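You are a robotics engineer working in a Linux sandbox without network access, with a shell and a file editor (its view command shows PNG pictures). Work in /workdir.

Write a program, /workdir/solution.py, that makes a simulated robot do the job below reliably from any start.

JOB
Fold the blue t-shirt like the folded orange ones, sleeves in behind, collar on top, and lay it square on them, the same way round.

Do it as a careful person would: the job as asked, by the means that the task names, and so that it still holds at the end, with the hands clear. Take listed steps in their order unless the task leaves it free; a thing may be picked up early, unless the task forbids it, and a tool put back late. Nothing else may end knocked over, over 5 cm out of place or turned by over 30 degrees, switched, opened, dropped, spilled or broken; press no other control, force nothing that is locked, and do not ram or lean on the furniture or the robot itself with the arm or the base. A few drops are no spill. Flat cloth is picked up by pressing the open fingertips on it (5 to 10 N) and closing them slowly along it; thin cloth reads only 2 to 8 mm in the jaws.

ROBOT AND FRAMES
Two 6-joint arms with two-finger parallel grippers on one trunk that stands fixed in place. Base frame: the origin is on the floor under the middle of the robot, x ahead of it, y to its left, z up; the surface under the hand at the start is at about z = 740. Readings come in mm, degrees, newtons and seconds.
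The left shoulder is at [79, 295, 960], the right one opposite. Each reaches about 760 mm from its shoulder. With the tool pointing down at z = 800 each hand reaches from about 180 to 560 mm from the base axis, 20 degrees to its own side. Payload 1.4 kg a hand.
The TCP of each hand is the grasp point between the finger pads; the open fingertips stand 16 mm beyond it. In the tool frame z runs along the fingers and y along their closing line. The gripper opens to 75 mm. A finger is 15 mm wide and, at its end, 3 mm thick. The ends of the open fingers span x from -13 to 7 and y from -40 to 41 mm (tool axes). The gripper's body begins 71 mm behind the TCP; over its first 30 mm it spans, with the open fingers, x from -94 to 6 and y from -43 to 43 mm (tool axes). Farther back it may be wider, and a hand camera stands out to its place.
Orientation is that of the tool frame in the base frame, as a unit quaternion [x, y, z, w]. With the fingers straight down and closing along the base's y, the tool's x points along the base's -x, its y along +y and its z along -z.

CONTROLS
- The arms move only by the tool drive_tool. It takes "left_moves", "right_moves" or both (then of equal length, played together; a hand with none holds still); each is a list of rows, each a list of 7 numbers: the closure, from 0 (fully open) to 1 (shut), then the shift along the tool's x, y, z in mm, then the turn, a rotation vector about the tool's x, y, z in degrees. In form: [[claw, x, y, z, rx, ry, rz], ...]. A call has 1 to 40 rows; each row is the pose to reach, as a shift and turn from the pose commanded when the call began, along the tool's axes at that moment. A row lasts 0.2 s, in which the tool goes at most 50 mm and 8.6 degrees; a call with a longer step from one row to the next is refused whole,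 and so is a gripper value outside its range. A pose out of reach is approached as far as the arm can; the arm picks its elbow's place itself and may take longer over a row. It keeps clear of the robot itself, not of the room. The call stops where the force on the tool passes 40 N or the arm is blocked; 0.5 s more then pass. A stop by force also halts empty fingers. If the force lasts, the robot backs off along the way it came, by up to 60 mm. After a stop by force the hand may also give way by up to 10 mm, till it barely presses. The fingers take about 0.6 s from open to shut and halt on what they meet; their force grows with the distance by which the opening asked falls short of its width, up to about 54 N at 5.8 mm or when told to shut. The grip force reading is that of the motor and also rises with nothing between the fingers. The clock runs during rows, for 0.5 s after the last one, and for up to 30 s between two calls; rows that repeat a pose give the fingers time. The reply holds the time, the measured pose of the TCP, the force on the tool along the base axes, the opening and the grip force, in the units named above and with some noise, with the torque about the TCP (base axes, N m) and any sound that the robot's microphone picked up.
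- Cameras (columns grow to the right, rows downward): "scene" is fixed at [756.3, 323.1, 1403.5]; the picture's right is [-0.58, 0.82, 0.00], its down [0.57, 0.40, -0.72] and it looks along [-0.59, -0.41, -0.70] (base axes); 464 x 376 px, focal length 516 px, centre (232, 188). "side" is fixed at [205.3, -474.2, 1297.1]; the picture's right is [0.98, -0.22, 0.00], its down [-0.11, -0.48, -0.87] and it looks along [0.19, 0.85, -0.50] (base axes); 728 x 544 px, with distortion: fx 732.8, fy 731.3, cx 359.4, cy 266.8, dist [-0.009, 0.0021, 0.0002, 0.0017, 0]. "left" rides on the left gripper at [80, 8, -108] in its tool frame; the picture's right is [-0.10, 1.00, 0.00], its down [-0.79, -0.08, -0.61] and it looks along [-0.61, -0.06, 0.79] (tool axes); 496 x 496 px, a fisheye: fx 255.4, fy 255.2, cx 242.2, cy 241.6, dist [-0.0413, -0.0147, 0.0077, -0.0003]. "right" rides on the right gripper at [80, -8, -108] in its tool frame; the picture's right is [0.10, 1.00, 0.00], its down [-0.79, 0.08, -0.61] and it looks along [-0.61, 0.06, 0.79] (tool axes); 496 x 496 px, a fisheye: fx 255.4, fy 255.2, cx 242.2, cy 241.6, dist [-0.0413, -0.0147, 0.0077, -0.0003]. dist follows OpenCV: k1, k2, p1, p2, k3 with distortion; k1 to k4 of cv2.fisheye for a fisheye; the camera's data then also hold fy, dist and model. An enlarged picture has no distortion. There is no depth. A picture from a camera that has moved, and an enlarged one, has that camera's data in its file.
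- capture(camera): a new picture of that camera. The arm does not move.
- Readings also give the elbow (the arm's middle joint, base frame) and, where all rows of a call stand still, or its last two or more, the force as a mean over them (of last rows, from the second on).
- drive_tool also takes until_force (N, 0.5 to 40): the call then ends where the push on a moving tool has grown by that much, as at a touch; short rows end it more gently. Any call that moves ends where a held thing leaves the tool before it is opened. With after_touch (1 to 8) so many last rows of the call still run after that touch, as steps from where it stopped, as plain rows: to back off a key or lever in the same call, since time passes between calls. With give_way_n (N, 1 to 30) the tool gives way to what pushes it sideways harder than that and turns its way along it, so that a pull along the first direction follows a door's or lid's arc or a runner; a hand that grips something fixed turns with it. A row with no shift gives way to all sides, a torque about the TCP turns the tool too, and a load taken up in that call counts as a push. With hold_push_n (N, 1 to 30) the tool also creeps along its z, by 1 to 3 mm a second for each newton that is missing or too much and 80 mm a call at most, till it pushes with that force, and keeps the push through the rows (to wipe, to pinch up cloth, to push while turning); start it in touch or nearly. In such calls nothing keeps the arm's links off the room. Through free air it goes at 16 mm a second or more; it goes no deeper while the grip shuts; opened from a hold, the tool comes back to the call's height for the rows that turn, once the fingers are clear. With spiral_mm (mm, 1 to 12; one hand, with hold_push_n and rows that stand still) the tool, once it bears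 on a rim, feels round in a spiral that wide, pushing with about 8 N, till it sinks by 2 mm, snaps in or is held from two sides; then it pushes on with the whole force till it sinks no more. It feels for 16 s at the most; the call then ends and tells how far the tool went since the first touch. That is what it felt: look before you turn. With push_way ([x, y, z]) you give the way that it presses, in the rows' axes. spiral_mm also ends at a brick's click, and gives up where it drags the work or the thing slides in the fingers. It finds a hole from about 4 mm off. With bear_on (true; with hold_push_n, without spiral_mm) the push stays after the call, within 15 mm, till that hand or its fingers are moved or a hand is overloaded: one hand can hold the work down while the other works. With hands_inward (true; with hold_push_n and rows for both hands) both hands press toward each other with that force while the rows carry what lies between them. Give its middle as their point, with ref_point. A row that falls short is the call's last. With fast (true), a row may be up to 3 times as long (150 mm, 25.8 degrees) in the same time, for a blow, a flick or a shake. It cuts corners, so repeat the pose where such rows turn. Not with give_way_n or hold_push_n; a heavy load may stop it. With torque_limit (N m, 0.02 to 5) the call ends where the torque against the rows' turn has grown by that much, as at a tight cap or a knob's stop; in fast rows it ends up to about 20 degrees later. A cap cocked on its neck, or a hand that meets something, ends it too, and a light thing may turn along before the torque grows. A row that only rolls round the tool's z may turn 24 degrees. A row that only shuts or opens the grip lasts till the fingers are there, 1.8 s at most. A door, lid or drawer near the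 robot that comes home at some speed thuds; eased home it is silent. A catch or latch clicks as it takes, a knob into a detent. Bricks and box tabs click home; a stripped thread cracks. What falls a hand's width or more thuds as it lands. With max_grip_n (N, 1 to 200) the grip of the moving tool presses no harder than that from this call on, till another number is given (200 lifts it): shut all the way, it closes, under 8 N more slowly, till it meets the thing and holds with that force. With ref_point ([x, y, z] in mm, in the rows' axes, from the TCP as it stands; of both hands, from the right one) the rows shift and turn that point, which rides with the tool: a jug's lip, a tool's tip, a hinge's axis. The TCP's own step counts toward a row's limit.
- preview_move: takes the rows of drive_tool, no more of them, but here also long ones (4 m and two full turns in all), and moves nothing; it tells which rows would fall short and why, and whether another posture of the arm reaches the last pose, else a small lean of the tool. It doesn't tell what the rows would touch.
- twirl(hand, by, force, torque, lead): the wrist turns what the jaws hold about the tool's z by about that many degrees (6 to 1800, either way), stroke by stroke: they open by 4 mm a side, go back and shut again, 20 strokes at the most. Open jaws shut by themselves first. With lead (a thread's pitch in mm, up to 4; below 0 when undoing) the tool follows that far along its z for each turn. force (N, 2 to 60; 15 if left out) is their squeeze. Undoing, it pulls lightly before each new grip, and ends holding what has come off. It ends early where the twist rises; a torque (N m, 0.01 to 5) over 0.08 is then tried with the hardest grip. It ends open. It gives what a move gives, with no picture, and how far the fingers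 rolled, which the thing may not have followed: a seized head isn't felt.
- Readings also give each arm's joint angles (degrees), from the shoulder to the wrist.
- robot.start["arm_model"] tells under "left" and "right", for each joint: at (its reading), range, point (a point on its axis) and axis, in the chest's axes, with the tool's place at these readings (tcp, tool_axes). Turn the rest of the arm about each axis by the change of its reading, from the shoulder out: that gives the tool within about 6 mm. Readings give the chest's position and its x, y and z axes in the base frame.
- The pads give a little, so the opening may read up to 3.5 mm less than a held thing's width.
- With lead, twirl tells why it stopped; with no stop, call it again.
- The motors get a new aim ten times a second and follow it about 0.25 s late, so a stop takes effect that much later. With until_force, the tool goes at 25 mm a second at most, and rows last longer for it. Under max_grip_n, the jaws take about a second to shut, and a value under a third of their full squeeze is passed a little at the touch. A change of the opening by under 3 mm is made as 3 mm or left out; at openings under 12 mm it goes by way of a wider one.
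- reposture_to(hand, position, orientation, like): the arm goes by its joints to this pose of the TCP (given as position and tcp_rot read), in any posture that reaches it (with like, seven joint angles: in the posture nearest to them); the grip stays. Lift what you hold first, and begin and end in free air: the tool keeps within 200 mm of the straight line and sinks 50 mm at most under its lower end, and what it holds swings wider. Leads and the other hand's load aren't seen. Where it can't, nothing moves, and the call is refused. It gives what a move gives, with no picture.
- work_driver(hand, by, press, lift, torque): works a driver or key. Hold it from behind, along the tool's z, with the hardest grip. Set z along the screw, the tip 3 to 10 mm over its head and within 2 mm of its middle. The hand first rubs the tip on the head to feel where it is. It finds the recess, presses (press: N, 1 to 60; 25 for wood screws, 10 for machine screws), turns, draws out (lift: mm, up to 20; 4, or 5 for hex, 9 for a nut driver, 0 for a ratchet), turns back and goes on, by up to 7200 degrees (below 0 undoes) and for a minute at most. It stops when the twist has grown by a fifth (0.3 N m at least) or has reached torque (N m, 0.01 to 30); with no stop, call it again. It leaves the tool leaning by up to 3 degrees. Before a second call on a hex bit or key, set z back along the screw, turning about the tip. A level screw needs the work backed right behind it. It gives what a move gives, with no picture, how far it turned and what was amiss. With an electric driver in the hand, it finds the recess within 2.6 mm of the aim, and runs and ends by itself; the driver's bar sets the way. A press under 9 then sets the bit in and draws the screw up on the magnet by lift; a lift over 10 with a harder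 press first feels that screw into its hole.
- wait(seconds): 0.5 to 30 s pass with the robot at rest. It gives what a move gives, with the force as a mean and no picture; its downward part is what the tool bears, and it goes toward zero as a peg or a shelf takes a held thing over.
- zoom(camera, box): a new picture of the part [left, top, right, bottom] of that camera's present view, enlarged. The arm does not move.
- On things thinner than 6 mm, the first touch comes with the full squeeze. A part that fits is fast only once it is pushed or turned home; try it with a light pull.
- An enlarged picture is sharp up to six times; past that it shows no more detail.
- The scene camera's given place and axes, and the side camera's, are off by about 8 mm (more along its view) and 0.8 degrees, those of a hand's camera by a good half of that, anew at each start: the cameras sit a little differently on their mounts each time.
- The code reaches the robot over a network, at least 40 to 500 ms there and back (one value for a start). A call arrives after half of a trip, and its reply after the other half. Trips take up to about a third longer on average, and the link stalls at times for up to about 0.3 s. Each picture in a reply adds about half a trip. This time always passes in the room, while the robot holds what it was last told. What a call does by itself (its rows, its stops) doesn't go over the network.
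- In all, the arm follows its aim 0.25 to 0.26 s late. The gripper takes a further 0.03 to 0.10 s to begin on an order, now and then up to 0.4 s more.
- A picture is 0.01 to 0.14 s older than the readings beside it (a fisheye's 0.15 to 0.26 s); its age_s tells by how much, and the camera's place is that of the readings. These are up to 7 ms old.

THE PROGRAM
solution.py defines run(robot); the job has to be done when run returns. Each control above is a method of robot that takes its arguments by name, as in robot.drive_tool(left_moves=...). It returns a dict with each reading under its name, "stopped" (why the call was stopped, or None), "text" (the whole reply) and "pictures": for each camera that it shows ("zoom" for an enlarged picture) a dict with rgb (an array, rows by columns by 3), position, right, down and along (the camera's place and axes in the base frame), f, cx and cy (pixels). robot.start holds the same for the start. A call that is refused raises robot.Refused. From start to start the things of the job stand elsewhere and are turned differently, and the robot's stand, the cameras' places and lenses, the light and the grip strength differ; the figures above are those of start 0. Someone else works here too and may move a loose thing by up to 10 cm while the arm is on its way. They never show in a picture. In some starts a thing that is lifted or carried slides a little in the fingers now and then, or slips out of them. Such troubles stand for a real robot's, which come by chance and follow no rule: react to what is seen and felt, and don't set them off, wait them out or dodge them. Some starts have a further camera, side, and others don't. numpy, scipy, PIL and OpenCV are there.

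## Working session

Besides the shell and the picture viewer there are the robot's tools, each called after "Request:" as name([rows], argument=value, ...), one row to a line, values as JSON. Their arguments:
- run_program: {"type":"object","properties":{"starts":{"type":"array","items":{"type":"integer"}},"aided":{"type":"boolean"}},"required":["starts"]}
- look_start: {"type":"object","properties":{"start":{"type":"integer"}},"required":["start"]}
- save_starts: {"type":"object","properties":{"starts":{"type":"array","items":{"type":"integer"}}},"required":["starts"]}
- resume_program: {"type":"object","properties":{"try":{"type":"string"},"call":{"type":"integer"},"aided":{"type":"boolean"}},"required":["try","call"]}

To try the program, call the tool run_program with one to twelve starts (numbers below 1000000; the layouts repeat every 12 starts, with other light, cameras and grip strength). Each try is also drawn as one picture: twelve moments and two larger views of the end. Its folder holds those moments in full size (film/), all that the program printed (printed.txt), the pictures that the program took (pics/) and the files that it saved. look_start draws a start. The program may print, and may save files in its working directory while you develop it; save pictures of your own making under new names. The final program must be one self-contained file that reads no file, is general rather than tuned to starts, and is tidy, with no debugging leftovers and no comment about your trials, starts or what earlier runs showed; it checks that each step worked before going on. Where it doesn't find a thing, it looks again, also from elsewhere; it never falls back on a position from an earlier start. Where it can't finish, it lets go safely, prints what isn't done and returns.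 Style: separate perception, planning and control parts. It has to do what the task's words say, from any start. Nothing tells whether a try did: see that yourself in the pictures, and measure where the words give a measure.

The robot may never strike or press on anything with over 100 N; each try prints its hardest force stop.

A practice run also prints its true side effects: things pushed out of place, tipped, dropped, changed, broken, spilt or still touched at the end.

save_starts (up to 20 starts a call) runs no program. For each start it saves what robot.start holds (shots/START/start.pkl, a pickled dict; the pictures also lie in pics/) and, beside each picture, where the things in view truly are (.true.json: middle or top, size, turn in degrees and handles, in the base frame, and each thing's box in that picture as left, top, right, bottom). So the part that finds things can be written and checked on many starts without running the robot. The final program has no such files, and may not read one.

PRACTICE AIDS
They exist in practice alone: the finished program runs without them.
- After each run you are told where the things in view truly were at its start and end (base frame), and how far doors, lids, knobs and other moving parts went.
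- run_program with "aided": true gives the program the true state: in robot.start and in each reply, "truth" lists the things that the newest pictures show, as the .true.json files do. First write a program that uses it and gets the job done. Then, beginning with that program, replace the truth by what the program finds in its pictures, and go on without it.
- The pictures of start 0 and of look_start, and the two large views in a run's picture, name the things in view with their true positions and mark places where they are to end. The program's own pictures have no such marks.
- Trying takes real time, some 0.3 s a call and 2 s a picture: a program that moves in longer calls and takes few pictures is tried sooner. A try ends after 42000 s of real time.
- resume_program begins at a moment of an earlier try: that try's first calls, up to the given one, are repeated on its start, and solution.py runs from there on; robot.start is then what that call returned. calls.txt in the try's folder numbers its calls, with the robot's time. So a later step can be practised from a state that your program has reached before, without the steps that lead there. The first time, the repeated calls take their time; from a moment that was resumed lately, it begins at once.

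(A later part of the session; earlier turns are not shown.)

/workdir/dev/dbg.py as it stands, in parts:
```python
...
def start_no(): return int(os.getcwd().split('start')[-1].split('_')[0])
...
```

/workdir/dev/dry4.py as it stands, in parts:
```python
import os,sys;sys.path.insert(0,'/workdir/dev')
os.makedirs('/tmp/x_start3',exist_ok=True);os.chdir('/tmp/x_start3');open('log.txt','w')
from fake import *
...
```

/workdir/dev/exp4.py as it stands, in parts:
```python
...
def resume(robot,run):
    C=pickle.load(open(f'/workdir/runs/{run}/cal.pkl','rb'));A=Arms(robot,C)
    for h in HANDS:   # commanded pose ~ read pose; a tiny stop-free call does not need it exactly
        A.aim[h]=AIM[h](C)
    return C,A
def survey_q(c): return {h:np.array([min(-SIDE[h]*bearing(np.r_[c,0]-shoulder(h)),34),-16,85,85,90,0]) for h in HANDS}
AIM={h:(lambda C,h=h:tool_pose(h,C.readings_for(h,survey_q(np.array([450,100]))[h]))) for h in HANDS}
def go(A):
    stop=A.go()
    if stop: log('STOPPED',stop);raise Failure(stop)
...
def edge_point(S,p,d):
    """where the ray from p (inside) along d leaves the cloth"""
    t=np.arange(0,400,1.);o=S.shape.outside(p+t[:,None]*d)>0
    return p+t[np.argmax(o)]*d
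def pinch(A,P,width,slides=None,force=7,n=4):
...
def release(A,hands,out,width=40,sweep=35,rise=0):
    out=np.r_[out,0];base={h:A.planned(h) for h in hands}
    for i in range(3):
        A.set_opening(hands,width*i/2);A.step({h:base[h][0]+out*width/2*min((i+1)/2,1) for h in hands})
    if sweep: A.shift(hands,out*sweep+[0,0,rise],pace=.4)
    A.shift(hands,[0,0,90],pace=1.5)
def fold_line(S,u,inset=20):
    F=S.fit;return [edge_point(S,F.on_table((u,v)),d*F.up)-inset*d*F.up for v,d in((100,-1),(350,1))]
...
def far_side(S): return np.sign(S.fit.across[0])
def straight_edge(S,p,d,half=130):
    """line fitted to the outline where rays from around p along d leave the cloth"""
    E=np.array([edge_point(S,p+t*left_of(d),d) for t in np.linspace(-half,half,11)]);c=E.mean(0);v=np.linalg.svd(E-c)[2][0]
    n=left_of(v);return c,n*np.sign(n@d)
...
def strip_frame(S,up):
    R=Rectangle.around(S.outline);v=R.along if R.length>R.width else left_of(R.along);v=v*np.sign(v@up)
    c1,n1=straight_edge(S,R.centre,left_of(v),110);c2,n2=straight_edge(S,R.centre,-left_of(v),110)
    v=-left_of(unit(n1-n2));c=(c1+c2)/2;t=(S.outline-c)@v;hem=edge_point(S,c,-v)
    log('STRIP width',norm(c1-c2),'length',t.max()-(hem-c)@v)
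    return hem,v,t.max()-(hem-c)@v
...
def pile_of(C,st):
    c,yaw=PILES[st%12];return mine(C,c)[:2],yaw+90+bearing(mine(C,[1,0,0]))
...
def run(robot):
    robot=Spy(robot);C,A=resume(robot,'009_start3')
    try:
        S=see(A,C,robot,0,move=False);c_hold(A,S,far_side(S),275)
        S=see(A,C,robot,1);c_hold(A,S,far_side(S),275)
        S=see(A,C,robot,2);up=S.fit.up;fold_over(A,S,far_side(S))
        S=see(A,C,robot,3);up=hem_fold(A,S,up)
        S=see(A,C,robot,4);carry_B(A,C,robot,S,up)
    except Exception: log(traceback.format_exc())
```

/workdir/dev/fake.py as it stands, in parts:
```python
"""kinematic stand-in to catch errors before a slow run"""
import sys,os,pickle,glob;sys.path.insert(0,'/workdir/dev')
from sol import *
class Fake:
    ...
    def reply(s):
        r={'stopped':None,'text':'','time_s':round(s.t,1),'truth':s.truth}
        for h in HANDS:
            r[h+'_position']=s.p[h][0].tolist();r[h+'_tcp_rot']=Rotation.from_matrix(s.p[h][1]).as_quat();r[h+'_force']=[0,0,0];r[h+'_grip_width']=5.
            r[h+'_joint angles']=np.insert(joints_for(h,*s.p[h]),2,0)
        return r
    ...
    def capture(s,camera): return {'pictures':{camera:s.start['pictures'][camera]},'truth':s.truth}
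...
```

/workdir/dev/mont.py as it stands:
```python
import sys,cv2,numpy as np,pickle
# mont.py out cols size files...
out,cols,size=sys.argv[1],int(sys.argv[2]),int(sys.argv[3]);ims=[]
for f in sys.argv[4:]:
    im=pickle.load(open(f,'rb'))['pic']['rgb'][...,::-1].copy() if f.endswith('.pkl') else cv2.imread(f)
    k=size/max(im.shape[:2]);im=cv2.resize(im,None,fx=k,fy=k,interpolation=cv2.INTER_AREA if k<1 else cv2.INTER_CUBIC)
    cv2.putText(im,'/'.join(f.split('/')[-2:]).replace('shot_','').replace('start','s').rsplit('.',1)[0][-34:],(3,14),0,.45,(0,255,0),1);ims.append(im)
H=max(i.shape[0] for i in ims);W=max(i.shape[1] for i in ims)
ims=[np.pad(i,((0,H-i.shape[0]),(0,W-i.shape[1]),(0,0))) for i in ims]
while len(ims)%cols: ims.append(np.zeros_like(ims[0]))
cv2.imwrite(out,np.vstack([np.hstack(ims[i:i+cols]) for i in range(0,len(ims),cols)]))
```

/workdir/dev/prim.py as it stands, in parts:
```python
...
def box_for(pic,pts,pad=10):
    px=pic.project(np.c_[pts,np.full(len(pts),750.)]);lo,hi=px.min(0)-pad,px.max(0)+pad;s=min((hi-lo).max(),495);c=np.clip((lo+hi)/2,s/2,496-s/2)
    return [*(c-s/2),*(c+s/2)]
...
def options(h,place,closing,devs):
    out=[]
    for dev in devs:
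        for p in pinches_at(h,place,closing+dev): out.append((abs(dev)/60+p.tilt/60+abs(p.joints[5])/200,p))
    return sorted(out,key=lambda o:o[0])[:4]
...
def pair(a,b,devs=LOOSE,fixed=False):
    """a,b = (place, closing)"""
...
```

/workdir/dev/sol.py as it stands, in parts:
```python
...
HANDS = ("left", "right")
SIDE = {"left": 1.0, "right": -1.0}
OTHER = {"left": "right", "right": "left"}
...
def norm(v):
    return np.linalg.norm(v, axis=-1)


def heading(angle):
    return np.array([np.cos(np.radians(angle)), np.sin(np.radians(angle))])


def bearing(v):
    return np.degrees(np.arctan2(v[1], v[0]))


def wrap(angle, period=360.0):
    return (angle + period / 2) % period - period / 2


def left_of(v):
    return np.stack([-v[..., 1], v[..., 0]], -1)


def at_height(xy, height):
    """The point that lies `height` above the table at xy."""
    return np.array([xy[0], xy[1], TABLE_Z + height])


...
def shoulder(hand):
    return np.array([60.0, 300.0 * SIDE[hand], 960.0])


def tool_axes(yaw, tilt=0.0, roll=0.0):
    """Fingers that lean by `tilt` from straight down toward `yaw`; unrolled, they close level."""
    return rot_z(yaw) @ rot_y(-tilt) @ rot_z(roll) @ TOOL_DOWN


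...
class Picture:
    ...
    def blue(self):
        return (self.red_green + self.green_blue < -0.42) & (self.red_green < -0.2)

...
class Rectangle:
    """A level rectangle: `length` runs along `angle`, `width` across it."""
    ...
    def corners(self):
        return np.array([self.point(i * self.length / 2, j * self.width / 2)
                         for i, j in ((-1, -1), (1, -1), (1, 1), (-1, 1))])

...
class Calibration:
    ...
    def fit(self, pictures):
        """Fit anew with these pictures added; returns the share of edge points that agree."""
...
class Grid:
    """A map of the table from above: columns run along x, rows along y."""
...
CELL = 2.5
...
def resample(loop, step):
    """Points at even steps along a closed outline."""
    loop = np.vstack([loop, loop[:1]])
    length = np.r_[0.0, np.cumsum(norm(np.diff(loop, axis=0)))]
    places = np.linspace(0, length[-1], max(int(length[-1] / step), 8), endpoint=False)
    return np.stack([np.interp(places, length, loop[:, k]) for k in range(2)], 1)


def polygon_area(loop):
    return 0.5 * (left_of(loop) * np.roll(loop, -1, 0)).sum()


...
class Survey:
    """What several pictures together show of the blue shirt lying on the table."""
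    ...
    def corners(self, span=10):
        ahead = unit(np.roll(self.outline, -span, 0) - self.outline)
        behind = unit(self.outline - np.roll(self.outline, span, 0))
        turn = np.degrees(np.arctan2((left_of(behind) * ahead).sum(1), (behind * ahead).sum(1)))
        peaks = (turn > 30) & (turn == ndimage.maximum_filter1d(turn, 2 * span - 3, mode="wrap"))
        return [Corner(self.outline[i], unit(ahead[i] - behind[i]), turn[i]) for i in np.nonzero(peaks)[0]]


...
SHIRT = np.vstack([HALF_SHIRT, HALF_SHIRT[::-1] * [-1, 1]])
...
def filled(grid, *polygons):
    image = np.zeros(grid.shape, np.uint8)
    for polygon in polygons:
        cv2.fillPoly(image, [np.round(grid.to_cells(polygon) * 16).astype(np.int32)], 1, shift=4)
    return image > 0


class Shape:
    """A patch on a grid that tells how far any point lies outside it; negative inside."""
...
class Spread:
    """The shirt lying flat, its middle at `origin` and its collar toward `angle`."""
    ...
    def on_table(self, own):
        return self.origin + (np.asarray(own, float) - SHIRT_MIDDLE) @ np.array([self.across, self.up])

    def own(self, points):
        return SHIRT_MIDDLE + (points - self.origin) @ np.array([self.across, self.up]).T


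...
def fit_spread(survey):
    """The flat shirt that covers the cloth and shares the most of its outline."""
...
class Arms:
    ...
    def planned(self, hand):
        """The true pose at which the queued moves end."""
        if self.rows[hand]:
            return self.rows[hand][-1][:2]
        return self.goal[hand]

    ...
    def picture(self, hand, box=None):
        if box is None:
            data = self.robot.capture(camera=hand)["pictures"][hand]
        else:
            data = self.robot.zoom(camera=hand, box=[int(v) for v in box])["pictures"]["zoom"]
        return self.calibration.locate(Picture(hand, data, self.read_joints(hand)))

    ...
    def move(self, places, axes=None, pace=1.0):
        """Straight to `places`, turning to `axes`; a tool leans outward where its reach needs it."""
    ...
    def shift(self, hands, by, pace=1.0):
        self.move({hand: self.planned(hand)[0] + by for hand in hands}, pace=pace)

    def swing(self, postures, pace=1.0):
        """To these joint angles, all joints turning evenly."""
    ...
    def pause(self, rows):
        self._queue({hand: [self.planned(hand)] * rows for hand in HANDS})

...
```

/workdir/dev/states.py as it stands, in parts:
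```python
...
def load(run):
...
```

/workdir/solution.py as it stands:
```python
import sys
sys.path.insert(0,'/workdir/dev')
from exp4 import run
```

```bash
cd /workdir && grep -v "capture\|zoom" runs/010_start3/log.txt | cut -c1-330; python dev/mont.py /tmp/a.png 3 520 runs/010_start3/top_*.png
```

```text
LOOK 0 call 4 area 147131 print 0 fit Spread(origin=array([419.5, 127.5]), angle=np.float64(85.16005647684669), score=np.float64(900.283541600088)) Rectangle(centre=array([465.7, 119.8]), angle=86.53855895996094, length=469.377685546875, width=413.98248291015625) {'name': 'blue t-shirt', 'centre': [427.0, 146.0, 746.0], 'corners
#5 drive_tool t=100.0 real=2/6 rows=8 {'fast': True} L [540, 318, 849] F[-15, -3, -2] w54.5 R [512, -76, 838] F[-14, -8, -2] w55.4 
#6 drive_tool t=103.8 real=49/55 rows=14  L [539, 320, 758] F[10, 1, 5] w5.8 R [513, -76, 759] F[2, 2, 8] w3.8 
GRAB ('left', array([541.8, 303.8]), 85, 0, 'err', array([-3.4,  2. , -1.9]), 5.8) ('right', array([507.8, -97.8]), 85, 0, 'err', array([-1.9,  2. ,  2.5]), 3.8)
#7 drive_tool t=112.8 real=136/191 rows=40 {'fast': True} L [262, 300, 884] F[-2, 0, -3] w39.7 R [259, -90, 882] F[-4, -2, -2] w40.3 
#8 drive_tool t=115.5 real=2/193 rows=9 {'fast': True} L [256, 204, 1121] F[1, 1, -1] w39.7 R [252, -161, 1123] F[0, 0, -3] w40.3 
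LOOK 1 call 12 area 130006 print 3325 fit Spread(origin=array([373.5, 114.6]), angle=np.float64(87.73001086790637), score=np.float64(715.7800913234205)) Rectangle(centre=array([424.7, 107.1]), angle=88.16507720947266, length=475.3170471191406, width=327.68994140625) {'name': 'blue t-shirt', 'centre': [400.0, 132.0, 745.0], 'corn
#13 drive_tool t=120.8 real=2/199 rows=8 {'fast': True} L [487, 311, 851] F[7, 1, 1] w54.8 R [478, -91, 846] F[-12, -7, 0] w55.4 
#14 drive_tool t=124.4 real=41/241 rows=14  L [490, 310, 758] F[-6, -1, 8] w4.9 R [477, -90, 758] F[-4, -3, 8] w4.3 
GRAB ('left', array([487.8, 298.2]), 87, 0, 'err', array([ 1.8,  0.1, -1.5]), 4.9) ('right', array([ 471.5, -112.5]), 87, 0, 'err', array([-1.9,  3. ,  1.3]), 4.3)
#15 drive_tool t=133.7 real=181/422 rows=40 {'fast': True} L [262, 303, 886] F[2, 2, -2] w39.7 R [258, -91, 882] F[-1, -1, -3] w40.0 
#16 drive_tool t=136.3 real=2/424 rows=9 {'fast': True} L [256, 202, 1121] F[1, 0, 1] w39.7 R [252, -161, 1124] F[-3, 1, -4] w40.0 
LOOK 2 call 20 area 132206 print 0 fit Spread(origin=array([371.6, 104.7]), angle=np.float64(85.80863818740944), score=np.float64(673.4485768469336)) Rectangle(centre=array([421.6,  97.6]), angle=86.64241790771484, length=482.05804443359375, width=329.6805114746094) {'name': 'blue t-shirt', 'centre': [398.0, 124.0, 746.0], 'corn
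FOLD2 edge [257.5  93. ] [-1.   0.1] seam at 277.4839384543058 tip at 325.86687360190814
#21 drive_tool t=141.2 real=2/430 rows=5 {'fast': True} L [564, 238, 846] F[-4, 1, 0] w54.5 R [510, -107, 839] F[-14, -7, -2] w55.1 
#22 drive_tool t=144.8 real=39/469 rows=14  L [561, 231, 759] F[11, -2, 4] w4.3 R [504, -106, 757] F[8, 4, 7] w4.3 
GRAB ('left', array([566.1, 223.7]), -4, 10, 'err', array([-3.3, -5.2, -1.8]), 4.3) ('right', array([ 505.1, -128.6]), 85, 0, 'err', array([-9.7,  3.1,  1.2]), 4.3)
#23 drive_tool t=150.8 real=96/565 rows=24 {'fast': True} L [254, 203, 1122] F[-1, 1, -2] w39.7 R [249, -163, 1126] F[-2, -2, -5] w40.0 
LOOK 3 call 27 area 86256 print 0 fit Spread(origin=array([429.5,  78.5]), angle=np.float64(266.86098742461985), score=np.float64(500.10161538524005)) Rectangle(centre=array([355.3,  98.8]), angle=88.47235870361328, length=477.23895263671875, width=189.9239501953125) {'name': 'blue t-shirt', 'centre': [368.0, 125.0, 748.0], 'cor
STRIP width 190.36363636363637 length 477.96368419433026
#28 drive_tool t=155.4 real=2/571 rows=5 {'fast': True} L [356, -125, 846] F[-10, 14, -3] w54.5 R [250, -164, 1126] F[0, 1, -1] w40.0 
#29 drive_tool t=159.1 real=36/608 rows=14  L [362, -107, 760] F[-2, 2, 8] w2.6 R [250, -164, 1126] F[-1, -1, -1] w40.0 
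GRAB ('left', array([ 348.1, -136.1]), -1, 0, 'err', array([ 2.4, -4.2, -1.7]), 2.6)
#30 drive_tool t=166.0 real=85/693 rows=30 {'fast': True} L [253, 204, 1121] F[0, 1, -2] w39.7 R [249, -164, 1126] F[-1, -1, -2] w40.0 
LOOK 4 call 34 area 46875 print 0 fit Spread(origin=array([504.4, 153.8]), angle=np.float64(-1.7601716045197653), score=np.float64(381.59508869703086)) Rectangle(centre=array([358.5, 202.1]), angle=88.8810806274414, length=269.856689453125, width=189.86216735839844) {'name': 'blue t-shirt', 'centre': [364.0, 198.0, 757.0], 'corn
OPTS [(np.float64(0.3836805634596649), np.float64(8.037938137378688), 10)]
#35 drive_tool t=170.6 real=2/699 rows=5 {'fast': True} L [253, 204, 1121] F[-1, 1, -2] w39.7 R [373, 102, 841] F[-3, -6, -1] w60.0 
#36 drive_tool t=174.8 real=72/771 rows=14  L [253, 204, 1121] F[-1, 1, -2] w39.7 R [371, 133, 770] F[6, 8, 10] w2.6 
GRAB ('right', array([375.4,  82.3]), 8, 10, 'err', array([ 3.5,  1.3, 10.4]), 2.6)
PILE [ 433.2 -334.1] -4.711768760627514 yaw 85.28823123937252
#37 drive_tool t=177.4 real=50/821 rows=27 {'fast': True} L [253, 204, 1121] F[-1, 1, -2] w39.7 R [349, 228, 937] F[-1, 0, -1] w2.6 
    TEXT right hand out of reach, approached as far as the arm can: row 8 (row 8: the arm would meet the other arm; short by 37.0 mm and 6.0 degrees)
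#40 drive_tool t=180.1 real=33/871 rows=28 {'fast': True} L [253, 204, 1121] F[-1, 2, -2] w39.7 R [362, 268, 918] F[-3, -8, 0] w2.6 
    TEXT right hand out of reach, approached as far as the arm can: row 3 (row 3: the arm is stretched; short by 6.0 mm and 0.0 degrees)
END [{'name': 'blue t-shirt', 'centre': [363.0, 250.0, 784.0], 'corners': [[277.0, 192.0, 761.0], [456.0, 230.0, 777.0], [454.0, 338.0, 744.0], [268.0, 316.0, 749.0]], 'top_z': 905.0, 'own_corners': [[370.0, 329.0, 759.0], [343.0, 227.0, 777.0], [423.0, 262.0, 749.0], [393.0, 280.0, 750.0]], 'lies_open': 0.15, 'neck': [377.0, 33
```

View /tmp/a.png

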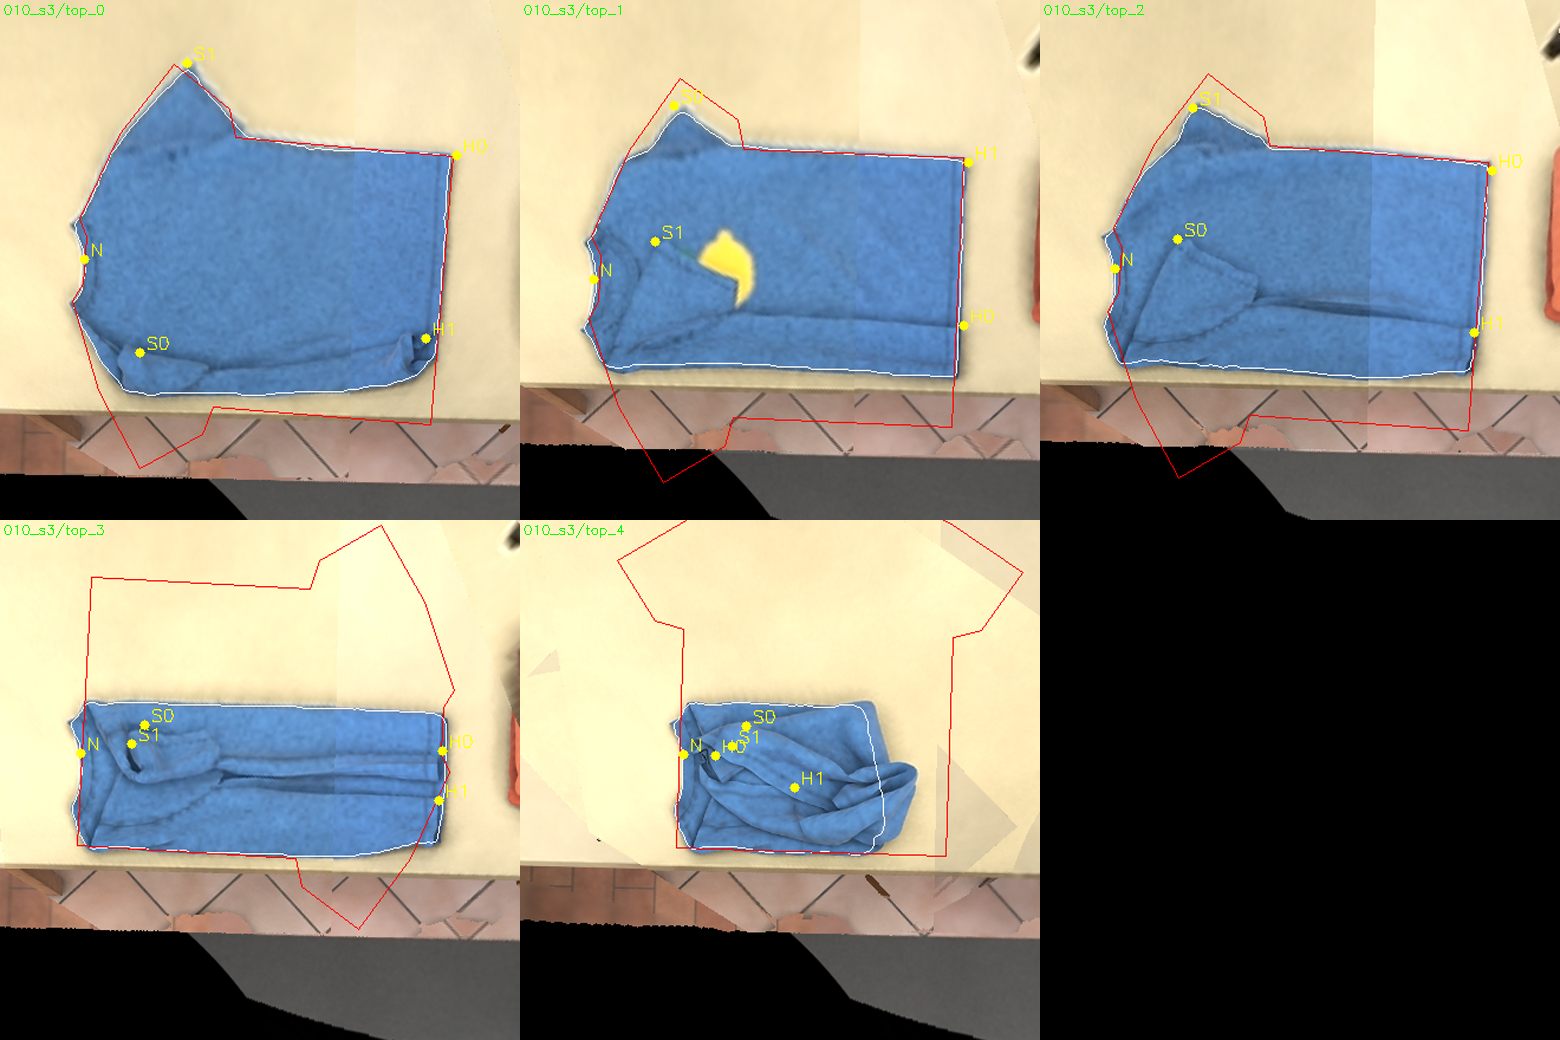

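```bash
cd /workdir
cat > dev/exp5.py <<'E'
from exp4 import *
def c_hold2(A,S,side,x_edge,x_start,h_start,away=False,yc=100,width=55,shakes=2):
    F=S.fit;P=pair(*[(p,F.angle+90) for p in fold_line(S,side*107)],devs=(0,-10,10,-20,20))
    pinch(A,P,width)
    d=P['left'].place-P['right'].place;gap=norm(d);turn=90-bearing(d)
    ax={h:tool_axes(wrap(P[h].yaw+turn)) for h in HANDS}
    at=lambda x,h,s=gap:{k:at_height((x,yc+SIDE[k]*s/2),h+16) for k in HANDS}
    A.shift(HANDS,[0,0,100],pace=1.3);A.move(at(450,450),ax,pace=2)
    for _ in range(shakes): A.move(at(570,450,gap-10),pace=3);A.move(at(450,450,gap-10),pace=3)
    a=-1 if away else 1;gap+=8
    A.move(at(x_start,h_start+40,gap),pace=1.5);A.pause(1);A.move(at(x_start,h_start,gap));A.move(at(x_start-a*90,h_start-55,gap))
    A.move(at(x_edge+a*80,50,gap));A.move(at(x_edge+a*25,8,gap),pace=.5)
    release(A,HANDS,np.array([-a,0]))
def tuck(A,S,side,width=55):
    F=S.fit;c,a=straight_edge(S,F.on_table((0,220)),-side*F.across);v=left_of(a);mid=c-212*a
    spots=[edge_point(S,mid,d*v)-20*d*v for d in(-1,1)];log('TUCK',c,a,spots,'own',F.own(np.array(spots)),F.own(c))
    P=pair(*[(p,bearing(a)) for p in spots],devs=(0,-10,10))
    pinch(A,P,width,{h:a*width/2 for h in HANDS})
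    to=lambda s,z:{k:at_height(p.place+s*a+np.sign((p.place-mid)@v)*3*v,z+16) for k,p in P.items()}
    for s,z in((50,75),(100,140),(175,170)): A.move(to(s,z))
    A.pause(2);A.move(to(175,130));A.move(to(75,48),pace=.8);A.move(to(width/2-2,10),pace=.5)
    release(A,HANDS,-a)
def carry_A(A,C,robot,S,up,top=243,width=75):
    hem,v,L=strip_frame(S,up);spot=hem+(L-top)*v;pc,ang=pile_of(C,start_no())
    p=min((p for c,p in options('right',spot,bearing(v),(0,))),key=lambda p:abs(wrap(p.yaw+ang-bearing(v))))
    A.swing({'left':np.array([-5,-16,85,85,90,0.])},pace=2)
    pinch(A,{'right':p},width);place2(A,C,robot,p,v,width/2-3)
def place2(A,C,robot,p,v,grip):
    h=p.hand;pc,ang=pile_of(C,start_no());w=heading(ang);yaw=wrap(p.yaw+ang-bearing(v));log('PILE',pc,ang,'yaw',yaw)
    on=lambda s,z:{h:np.r_[pc+s*w,781+z+16]};D=244-grip
    A.move({h:A.planned(h)[0]*[1,1,0]+[0,0,781+16+D+45]});A.pause(1);go(A);robot.capture(camera='scene')
    A.move(on(135,D+45),{h:tool_axes(yaw)},pace=1.2);A.swing({'left':np.array([50,10,85,50,90,0.])},pace=2);A.pause(1);go(A)
    q=A.picture(OTHER[h]);A.picture(OTHER[h],box_for(q,Rectangle(pc,ang,500,500).corners()));robot.capture(camera='scene');log('HANG',blue(robot.truth))
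    A.move(on(135,D),pace=.5);A.move(on(-122+grip+40,45),pace=.8);A.move(on(-122+grip,20),pace=.5)
    release(A,[h],-w,sweep=35)
    A.swing({'right':np.array([bearing(np.r_[pc,0]-shoulder('right')),-5,80,85,90,0]),'left':np.array([45,-16,85,85,90,0.])},pace=2);A.pause(2);go(A)
    for k in HANDS:
        q=A.picture(k);A.picture(k,box_for(q,Rectangle(pc,ang,330,330).corners()))
    log('END',robot.truth)
def run(robot):
    robot=Spy(robot);C,A=resume(robot,'009_start3')
    try:
        S=see(A,C,robot,0,move=False);c_hold2(A,S,far_side(S),275,670,345)
        S=see(A,C,robot,1);c_hold2(A,S,far_side(S),570,235,335,away=True)
        S=see(A,C,robot,2);up=S.fit.up;tuck(A,S,-far_side(S))
        S=see(A,C,robot,3);carry_A(A,C,robot,S,up)
    except Exception: log(traceback.format_exc())
E
cat > dev/dry5.py <<'E'
import os,sys;sys.path.insert(0,'/workdir/dev')
os.makedirs('/tmp/x_start3',exist_ok=True);os.chdir('/tmp/x_start3');open('log.txt','w')
from fake import *
import exp4,exp5,states
C,G=states.load('009_start3');S0=Survey(G[3]['pics'],C.table)
def synth(P):
    S=Survey.__new__(Survey);S.grid=g=Grid((0,-500),(900,600),CELL);S.mask=filled(g,P);S.shape=Shape(g,S.mask);S.print_area=0
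    S.outline=resample(P,4.);S.outline=S.outline if polygon_area(S.outline)>0 else S.outline[::-1];S.centre=g.points[S.mask].mean(0);return S
def see(A,C,robot,tag,marks=(),move=True):
    if move: A.swing(exp4.survey_q(np.array([450,100])),pace=2);A.pause(2);A.go()
    F=Spread(np.array([382. if tag<2 else 463,100]),90.);P=SHIRT.copy()
    if tag==1: P[:,0]=np.maximum(P[:,0],-107)
    if tag>=2: P[:,0]=np.minimum(P[:,0],107)
    if tag>=3: P[:,0]=np.clip(P[:,0],-107,107)
    S=S0 if tag==0 else synth(F.on_table(P));S.fit=fit_spread(S)[0];return S
exp5.see=see
r=Fake(3);r.p={h:exp4.AIM[h](C) for h in HANDS};r.start.update(r.reply())
exp5.run(r);print(open('log.txt').read())
E
python dev/dry5.py | cut -c1-220;  printf "import sys\nsys.path.insert(0,'/workdir/dev')\nfrom exp5 import run\n" > solution.py
```

```text
#1 drive_tool t=2.4 real=0/0 rows=8 {'fast': True} L [542, 317, 851] F[0, 0, 0] w5.0 R [515, -78, 847] F[0, 0, 0] w5.0 
#2 drive_tool t=6.0 real=0/0 rows=14  L [528, 321, 737] F[0, 0, 0] w5.0 R [504, -79, 731] F[0, 0, 0] w5.0 
GRAB ('left', array([541.9, 303.8]), 85, 0, 'err', array([-15.3,   4.1, -23.8]), 5.0) ('right', array([507.9, -97.8]), 85, 0, 'err', array([-12.3,  -1.4, -24.7]), 5.0)
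#3 drive_tool t=14.8 real=0/0 rows=40 {'fast': True} L [263, 298, 886] F[0, 0, 0] w5.0 R [260, -87, 886] F[0, 0, 0] w5.0 
#4 drive_tool t=17.4 real=0/0 rows=9 {'fast': True} L [255, 203, 1122] F[0, 0, 0] w5.0 R [251, -162, 1126] F[0, 0, 0] w5.0 
#5 drive_tool t=19.2 real=0/1 rows=5 {'fast': True} L [487, 300, 849] F[0, 0, 0] w5.0 R [498, -103, 846] F[0, 0, 0] w5.0 
#6 drive_tool t=22.8 real=0/1 rows=14  L [474, 296, 739] F[0, 0, 0] w5.0 R [486, -104, 734] F[0, 0, 0] w5.0 
GRAB ('left', array([491.4, 287.5]), -90, 0, 'err', array([-14.9,  -3.7, -19.2]), 5.0) ('right', array([ 490.3, -121.5]), 89, 0, 'err', array([-13. ,  -1.1, -22.3]), 5.0)
#7 drive_tool t=31.6 real=0/1 rows=40 {'fast': True} L [466, 236, 1037] F[0, 0, 0] w5.0 R [464, -96, 1045] F[0, 0, 0] w5.0 
#8 drive_tool t=33.4 real=0/1 rows=5 {'fast': True} L [255, 203, 1122] F[0, 0, 0] w5.0 R [251, -162, 1126] F[0, 0, 0] w5.0 
TUCK [571.8  79.9] [ 1. -0.] [array([ 359.3, -121.6]), array([360.3, 289.4])] own [[-102.3   19. ]
 [-100.3  430. ]] [110.6 220. ]
#9 drive_tool t=35.2 real=0/1 rows=5 {'fast': True} L [355, 298, 847] F[0, 0, 0] w5.0 R [365, -104, 845] F[0, 0, 0] w5.0 
#10 drive_tool t=38.8 real=0/1 rows=14  L [372, 295, 746] F[0, 0, 0] w5.0 R [384, -106, 740] F[0, 0, 0] w5.0 
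GRAB ('left', array([360.3, 289.4]), -90, 0, 'err', array([-11.7,  -3.7, -11.4]), 5.0) ('right', array([ 359.3, -121.6]), 89, 0, 'err', array([-10. ,  -1.2, -14.5]), 5.0)
#11 drive_tool t=45.6 real=0/1 rows=30 {'fast': True} L [255, 203, 1122] F[0, 0, 0] w5.0 R [251, -162, 1126] F[0, 0, 0] w5.0 
STRIP width 219.0 length 468.3755004845347
#12 drive_tool t=48.0 real=0/1 rows=8 {'fast': True} L [276, 322, 1122] F[0, 0, 0] w5.0 R [457, 106, 851] F[0, 0, 0] w5.0 
#13 drive_tool t=51.6 real=0/1 rows=14  L [276, 322, 1122] F[0, 0, 0] w5.0 R [441, 91, 727] F[0, 0, 0] w5.0 
GRAB ('right', array([462.5,  83.8]), 0, 20, 'err', array([-18.6, -16.1, -31.8]), 5.0)
PILE [ 433.2 -334.1] -4.711768760627514 yaw -94.7117687606275
#14 drive_tool t=54.0 real=0/1 rows=8 {'fast': True} L [276, 322, 1122] F[0, 0, 0] w5.0 R [456, 105, 1063] F[0, 0, 0] w5.0 
#15 capture scene real=0
#16 drive_tool t=58.0 real=0/1 rows=16 {'fast': True} L [334, -11, 1038] F[0, 0, 0] w5.0 R [583, -334, 1060] F[0, 0, 0] w5.0 
#17 capture left real=0
#18 zoom left real=0
#19 capture scene real=0
HANG {'name': 'blue t-shirt', 'centre': [553.0, 35.0, 766.0], 'corners': [[599.0, -91.0, 769.0], [652.0, 102.0, 743.0], [496.0, 173.0, 748.0], [444.0, -34.0, 745.0]], 'top_z': 820.0, 'own_corners': [[507.0, -4.0, 746.0],
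#20 drive_tool t=64.2 real=0/1 rows=27 {'fast': True} L [216, 148, 1122] F[0, 0, 0] w5.0 R [334, -317, 1106] F[0, 0, 0] w5.0 
#21 capture left real=0
#22 zoom left real=0
#23 capture right real=0
#24 zoom right real=0
END [{'name': 'blue t-shirt', 'centre': [553.0, 35.0, 766.0], 'corners': [[599.0, -91.0, 769.0], [652.0, 102.0, 743.0], [496.0, 173.0, 748.0], [444.0, -34.0, 745.0]], 'top_z': 820.0, 'own_corners': [[507.0, -4.0, 746.0],
```

```bash
cd /workdir && sed -i 's/A.move(on(135,D+45),{h:tool_axes(yaw)},pace=1.2)/A.move(on(135,D+45),{h:tool_axes(yaw,p.tilt)},pace=1.2)/' dev/exp5.py && python dev/dry5.py | cut -c1-220 | tail -14 | head -8
```

```text
#14 drive_tool t=54.0 real=0/1 rows=8 {'fast': True} L [276, 322, 1122] F[0, 0, 0] w5.0 R [456, 105, 1063] F[0, 0, 0] w5.0 
#15 capture scene real=0
#16 drive_tool t=58.2 real=0/1 rows=17 {'fast': True} L [334, -11, 1038] F[0, 0, 0] w5.0 R [583, -332, 1060] F[0, 0, 0] w5.0 
#17 capture left real=0
#18 zoom left real=0
#19 capture scene real=0
HANG {'name': 'blue t-shirt', 'centre': [553.0, 35.0, 766.0], 'corners': [[599.0, -91.0, 769.0], [652.0, 102.0, 743.0], [496.0, 173.0, 748.0], [444.0, -34.0, 745.0]], 'top_z': 820.0, 'own_corners': [[507.0, -4.0, 746.0],
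#20 drive_tool t=64.4 real=0/1 rows=27 {'fast': True} L [216, 148, 1122] F[0, 0, 0] w5.0 R [334, -317, 1106] F[0, 0, 0] w5.0 
```

Request:
resume_program(try="009_start3", call=47, aided=true)

```text
start 3: the program ran to its end; ended at 179 s after 40 calls; force stops 0; side effects: none; picture: runs/011_start3/film.png
truly, at the start (base frame, mm): blue t-shirt middle [553.0, 35.0, 766.0], its own corners (two of the hem, then the upper outer ends) [[507.0, -4.0, 746.0], [518.0, 49.0, 742.0], [572.0, 6.0, 741.0], [508.0, 174.0, 747.0]], the middle of its top edge [580.0, 83.0, 742.0], 20% lying open; folded orange t-shirt middle [443.0, -321.0, 771.0], turned -93.0 degrees; folded orange t-shirt middle [441.0, -320.0, 750.0], turned -96.0 degrees
truly, at the end (base frame, mm): blue t-shirt middle [484.0, -329.0, 799.0], its own corners (two of the hem, then the upper outer ends) [[523.0, -288.0, 783.0], [510.0, -389.0, 783.0], [561.0, -397.0, 741.0], [572.0, -272.0, 755.0]], the middle of its top edge [568.0, -320.0, 774.0], 24% lying open; folded orange t-shirt middle [443.0, -321.0, 771.0], turned -93.0 degrees; folded orange t-shirt middle [441.0, -320.0, 750.0], turned -96.0 degrees
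```

```bash
cd /workdir && grep -v "capture\|zoom" runs/011_start3/log.txt | cut -c1-250; grep "^END\|^HANG" runs/011_start3/log.txt; ls runs/011_start3; python dev/mont.py /tmp/a.png 4 420 runs/011_start3/top_*.png $(ls runs/011_start3/shot_0*.pkl | tail -8)
```

```text
LOOK 0 call 4 area 147143 print 0 fit Spread(origin=array([419.5, 127.4]), angle=np.float64(85.17523887413319), score=np.float64(900.8811146934778)) Rectangle(centre=array([465.7, 119.8]), angle=86.54041290283203, length=469.35302734375, width=413.96
#5 drive_tool t=99.8 real=2/6 rows=8 {'fast': True} L [540, 318, 850] F[-15, -2, -3] w54.5 R [511, -77, 840] F[-16, -7, -3] w55.4 
#6 drive_tool t=103.6 real=39/45 rows=14  L [539, 319, 758] F[4, 1, 6] w5.8 R [513, -73, 759] F[12, 7, 7] w3.8 
GRAB ('left', array([541.8, 303.8]), 85, 0, 'err', array([-3.1,  1.6, -2.4]), 5.8) ('right', array([507.9, -97.8]), 85, 0, 'err', array([-3. ,  4.5,  2.1]), 3.8)
#7 drive_tool t=112.9 real=155/200 rows=40 {'fast': True} L [263, 298, 884] F[5, 0, 0] w40.3 R [258, -88, 882] F[3, 3, -3] w40.3 
#8 drive_tool t=115.5 real=2/202 rows=9 {'fast': True} L [255, 203, 1121] F[0, 2, -2] w40.3 R [252, -161, 1124] F[-1, 0, -2] w40.3 
LOOK 1 call 12 area 134750 print 3262 fit Spread(origin=array([374.8, 114.7]), angle=np.float64(87.54326248621338), score=np.float64(949.5874998998137)) Rectangle(centre=array([446.6, 107.4]), angle=88.2400131225586, length=478.5230407714844, width=3
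#13 drive_tool t=120.8 real=2/208 rows=8 {'fast': True} L [488, 312, 851] F[-7, -1, 0] w55.1 R [479, -88, 845] F[-11, -7, -1] w55.4 
#14 drive_tool t=124.5 real=40/248 rows=14  L [488, 312, 758] F[0, 0, 6] w3.5 R [478, -88, 758] F[-2, 0, 9] w3.8 
GRAB ('left', array([489.8, 298.9]), 87, 0, 'err', array([-2.9,  1.4, -2.4]), 3.5) ('right', array([ 472.3, -109.7]), 87, 0, 'err', array([-2.2,  2.9,  1.7]), 3.8)
#15 drive_tool t=133.7 real=157/405 rows=40 {'fast': True} L [501, 223, 1013] F[5, 0, 1] w40.3 R [502, -89, 1016] F[11, 6, 7] w39.7 
#16 drive_tool t=136.0 real=2/407 rows=7 {'fast': True} L [254, 202, 1124] F[0, 1, 1] w40.3 R [252, -162, 1127] F[1, 0, 1] w39.7 
LOOK 2 call 20 area 139856 print 9543 fit Spread(origin=array([466.8, 115.9]), angle=np.float64(95.42429387940685), score=np.float64(795.049811948526)) Rectangle(centre=array([409.5, 107. ]), angle=2.4892539978027344, length=366.87762451171875, width
TUCK [583.1 106.9] [1. 0.] [array([ 379.9, -116.5]), array([362.8, 308.1])] own [[-108.4   16.8]
 [ -85.4  441.2]] [114.9 220. ]
#21 drive_tool t=140.7 real=2/413 rows=5 {'fast': True} L [358, 316, 848] F[5, -1, 1] w55.4 R [386, -100, 841] F[-8, -5, 0] w54.8 
#22 drive_tool t=144.9 real=51/463 rows=14  L [376, 316, 756] F[-2, -1, 7] w3.5 R [405, -96, 758] F[-4, -1, 10] w3.2 
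GRAB ('left', array([362.8, 308.1]), -87, 0, 'err', array([-10.3,  -1.5,  -0.8]), 3.5) ('right', array([ 379.9, -116.5]), 92, 0, 'err', array([-9.6,  0.9,  2.5]), 3.2)
#23 drive_tool t=151.9 real=93/557 rows=30 {'fast': True} L [255, 203, 1121] F[4, 1, 2] w39.7 R [251, -163, 1126] F[1, 1, 1] w40.0 
LOOK 3 call 27 area 101506 print 8568 fit Spread(origin=array([406., 111.]), angle=np.float64(93.70163124492852), score=np.float64(187.1790970894051)) Rectangle(centre=array([468. , 106.8]), angle=1.6207208633422852, length=230.7526397705078, width=4
STRIP width 214.1818181818181 length 476.2407636573115
#28 drive_tool t=157.2 real=2/563 rows=8 {'fast': True} L [277, 322, 1123] F[2, 0, 0] w39.7 R [464, 126, 844] F[-12, -15, -3] w75.1 
#29 drive_tool t=161.1 real=46/609 rows=14  L [277, 322, 1123] F[1, 0, 0] w39.7 R [467, 136, 768] F[-9, -11, 8] w7.2 
GRAB ('right', array([472.2, 105.2]), 0, 25, 'err', array([2.5, 7.4, 6.8]), 7.2)
PILE [ 433.2 -334.1] -4.711768760627514 yaw -94.7117687606275
#30 drive_tool t=163.6 real=41/650 rows=8 {'fast': True} L [277, 322, 1123] F[0, 0, 0] w39.7 R [462, 125, 1054] F[4, 4, 2] w7.0 
#32 drive_tool t=168.5 real=76/733 rows=17 {'fast': True} L [332, -10, 1037] F[-2, 0, 0] w39.7 R [581, -330, 1055] F[2, 0, 1] w6.7 
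HANG {'name': 'blue t-shirt', 'centre': [586.0, -331.0, 900.0], 'corners': [[537.0, -421.0, 848.0], [665.0, -404.0, 805.0], [639.0, -255.0, 808.0], [543.0, -264.0, 865.0]], 'top_z': 1048.0, 'own_corners': [[529.0, -298.0, 789.0], [514.0, -390.0, 787.
#36 drive_tool t=176.4 real=91/849 rows=27 {'fast': True} L [217, 147, 1122] F[0, -1, 0] w39.7 R [335, -316, 1103] F[1, 0, -1] w39.7 
END [{'name': 'blue t-shirt', 'centre': [484.0, -329.0, 799.0], 'corners': [[358.0, -359.0, 799.0], [578.0, -441.0, 769.0], [590.0, -236.0, 783.0], [383.0, -248.0, 804.0]], 'top_z': 837.0, 'own_corners': [[523.0, -288.0, 783.0], [510.0, -389.0, 783.0
HANG {'name': 'blue t-shirt', 'centre': [586.0, -331.0, 900.0], 'corners': [[537.0, -421.0, 848.0], [665.0, -404.0, 805.0], [639.0, -255.0, 808.0], [543.0, -264.0, 865.0]], 'top_z': 1048.0, 'own_corners': [[529.0, -298.0, 789.0], [514.0, -390.0, 787.0], [596.0, -380.0, 768.0], [588.0, -282.0, 795.0]], 'lies_open': 0.13, 'neck': [585.0, -308.0, 815.0]}
END [{'name': 'blue t-shirt', 'centre': [484.0, -329.0, 799.0], 'corners': [[358.0, -359.0, 799.0], [578.0, -441.0, 769.0], [590.0, -236.0, 783.0], [383.0, -248.0, 804.0]], 'top_z': 837.0, 'own_corners': [[523.0, -288.0, 783.0], [510.0, -389.0, 783.0], [561.0, -397.0, 741.0], [572.0, -272.0, 755.0]], 'lies_open': 0.24, 'neck': [568.0, -320.0, 774.0]}, {'name': 'folded orange t-shirt', 'centre': [443.0, -321.0, 771.0], 'size': [215.0, 244.0, 21.0], 'yaw': -93.0, 'tilt': 0, 'foot_top_z': [761.0, 781.0]}, {'name': 'folded orange t-shirt', 'centre': [441.0, -320.0, 750.0], 'size': [215.0, 244.0, 21.0], 'yaw': -96.0, 'tilt': 0, 'foot_top_z': [738.0, 762.0]}]
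aim_0.pkl
aim_1.pkl
aim_2.pkl
aim_3.pkl
calls.pkl
calls.txt
film
film.png
log.txt
pics
printed.txt
shot_001_left.pkl
shot_002_right.pkl
shot_003_left_z.pkl
shot_004_right_z.pkl
shot_009_left.pkl
shot_010_right.pkl
shot_011_left_z.pkl
shot_012_right_z.pkl
shot_017_left.pkl
shot_018_right.pkl
shot_019_left_z.pkl
shot_020_right_z.pkl
shot_024_left.pkl
shot_025_right.pkl
shot_026_left_z.pkl
shot_027_right_z.pkl
shot_031_scene.pkl
shot_033_left.pkl
shot_034_left_z.pkl
shot_035_scene.pkl
shot_037_left.pkl
shot_038_left_z.pkl
shot_039_right.pkl
shot_040_right_z.pkl
solution.py
top_0.png
top_1.png
top_2.png
top_3.png
```

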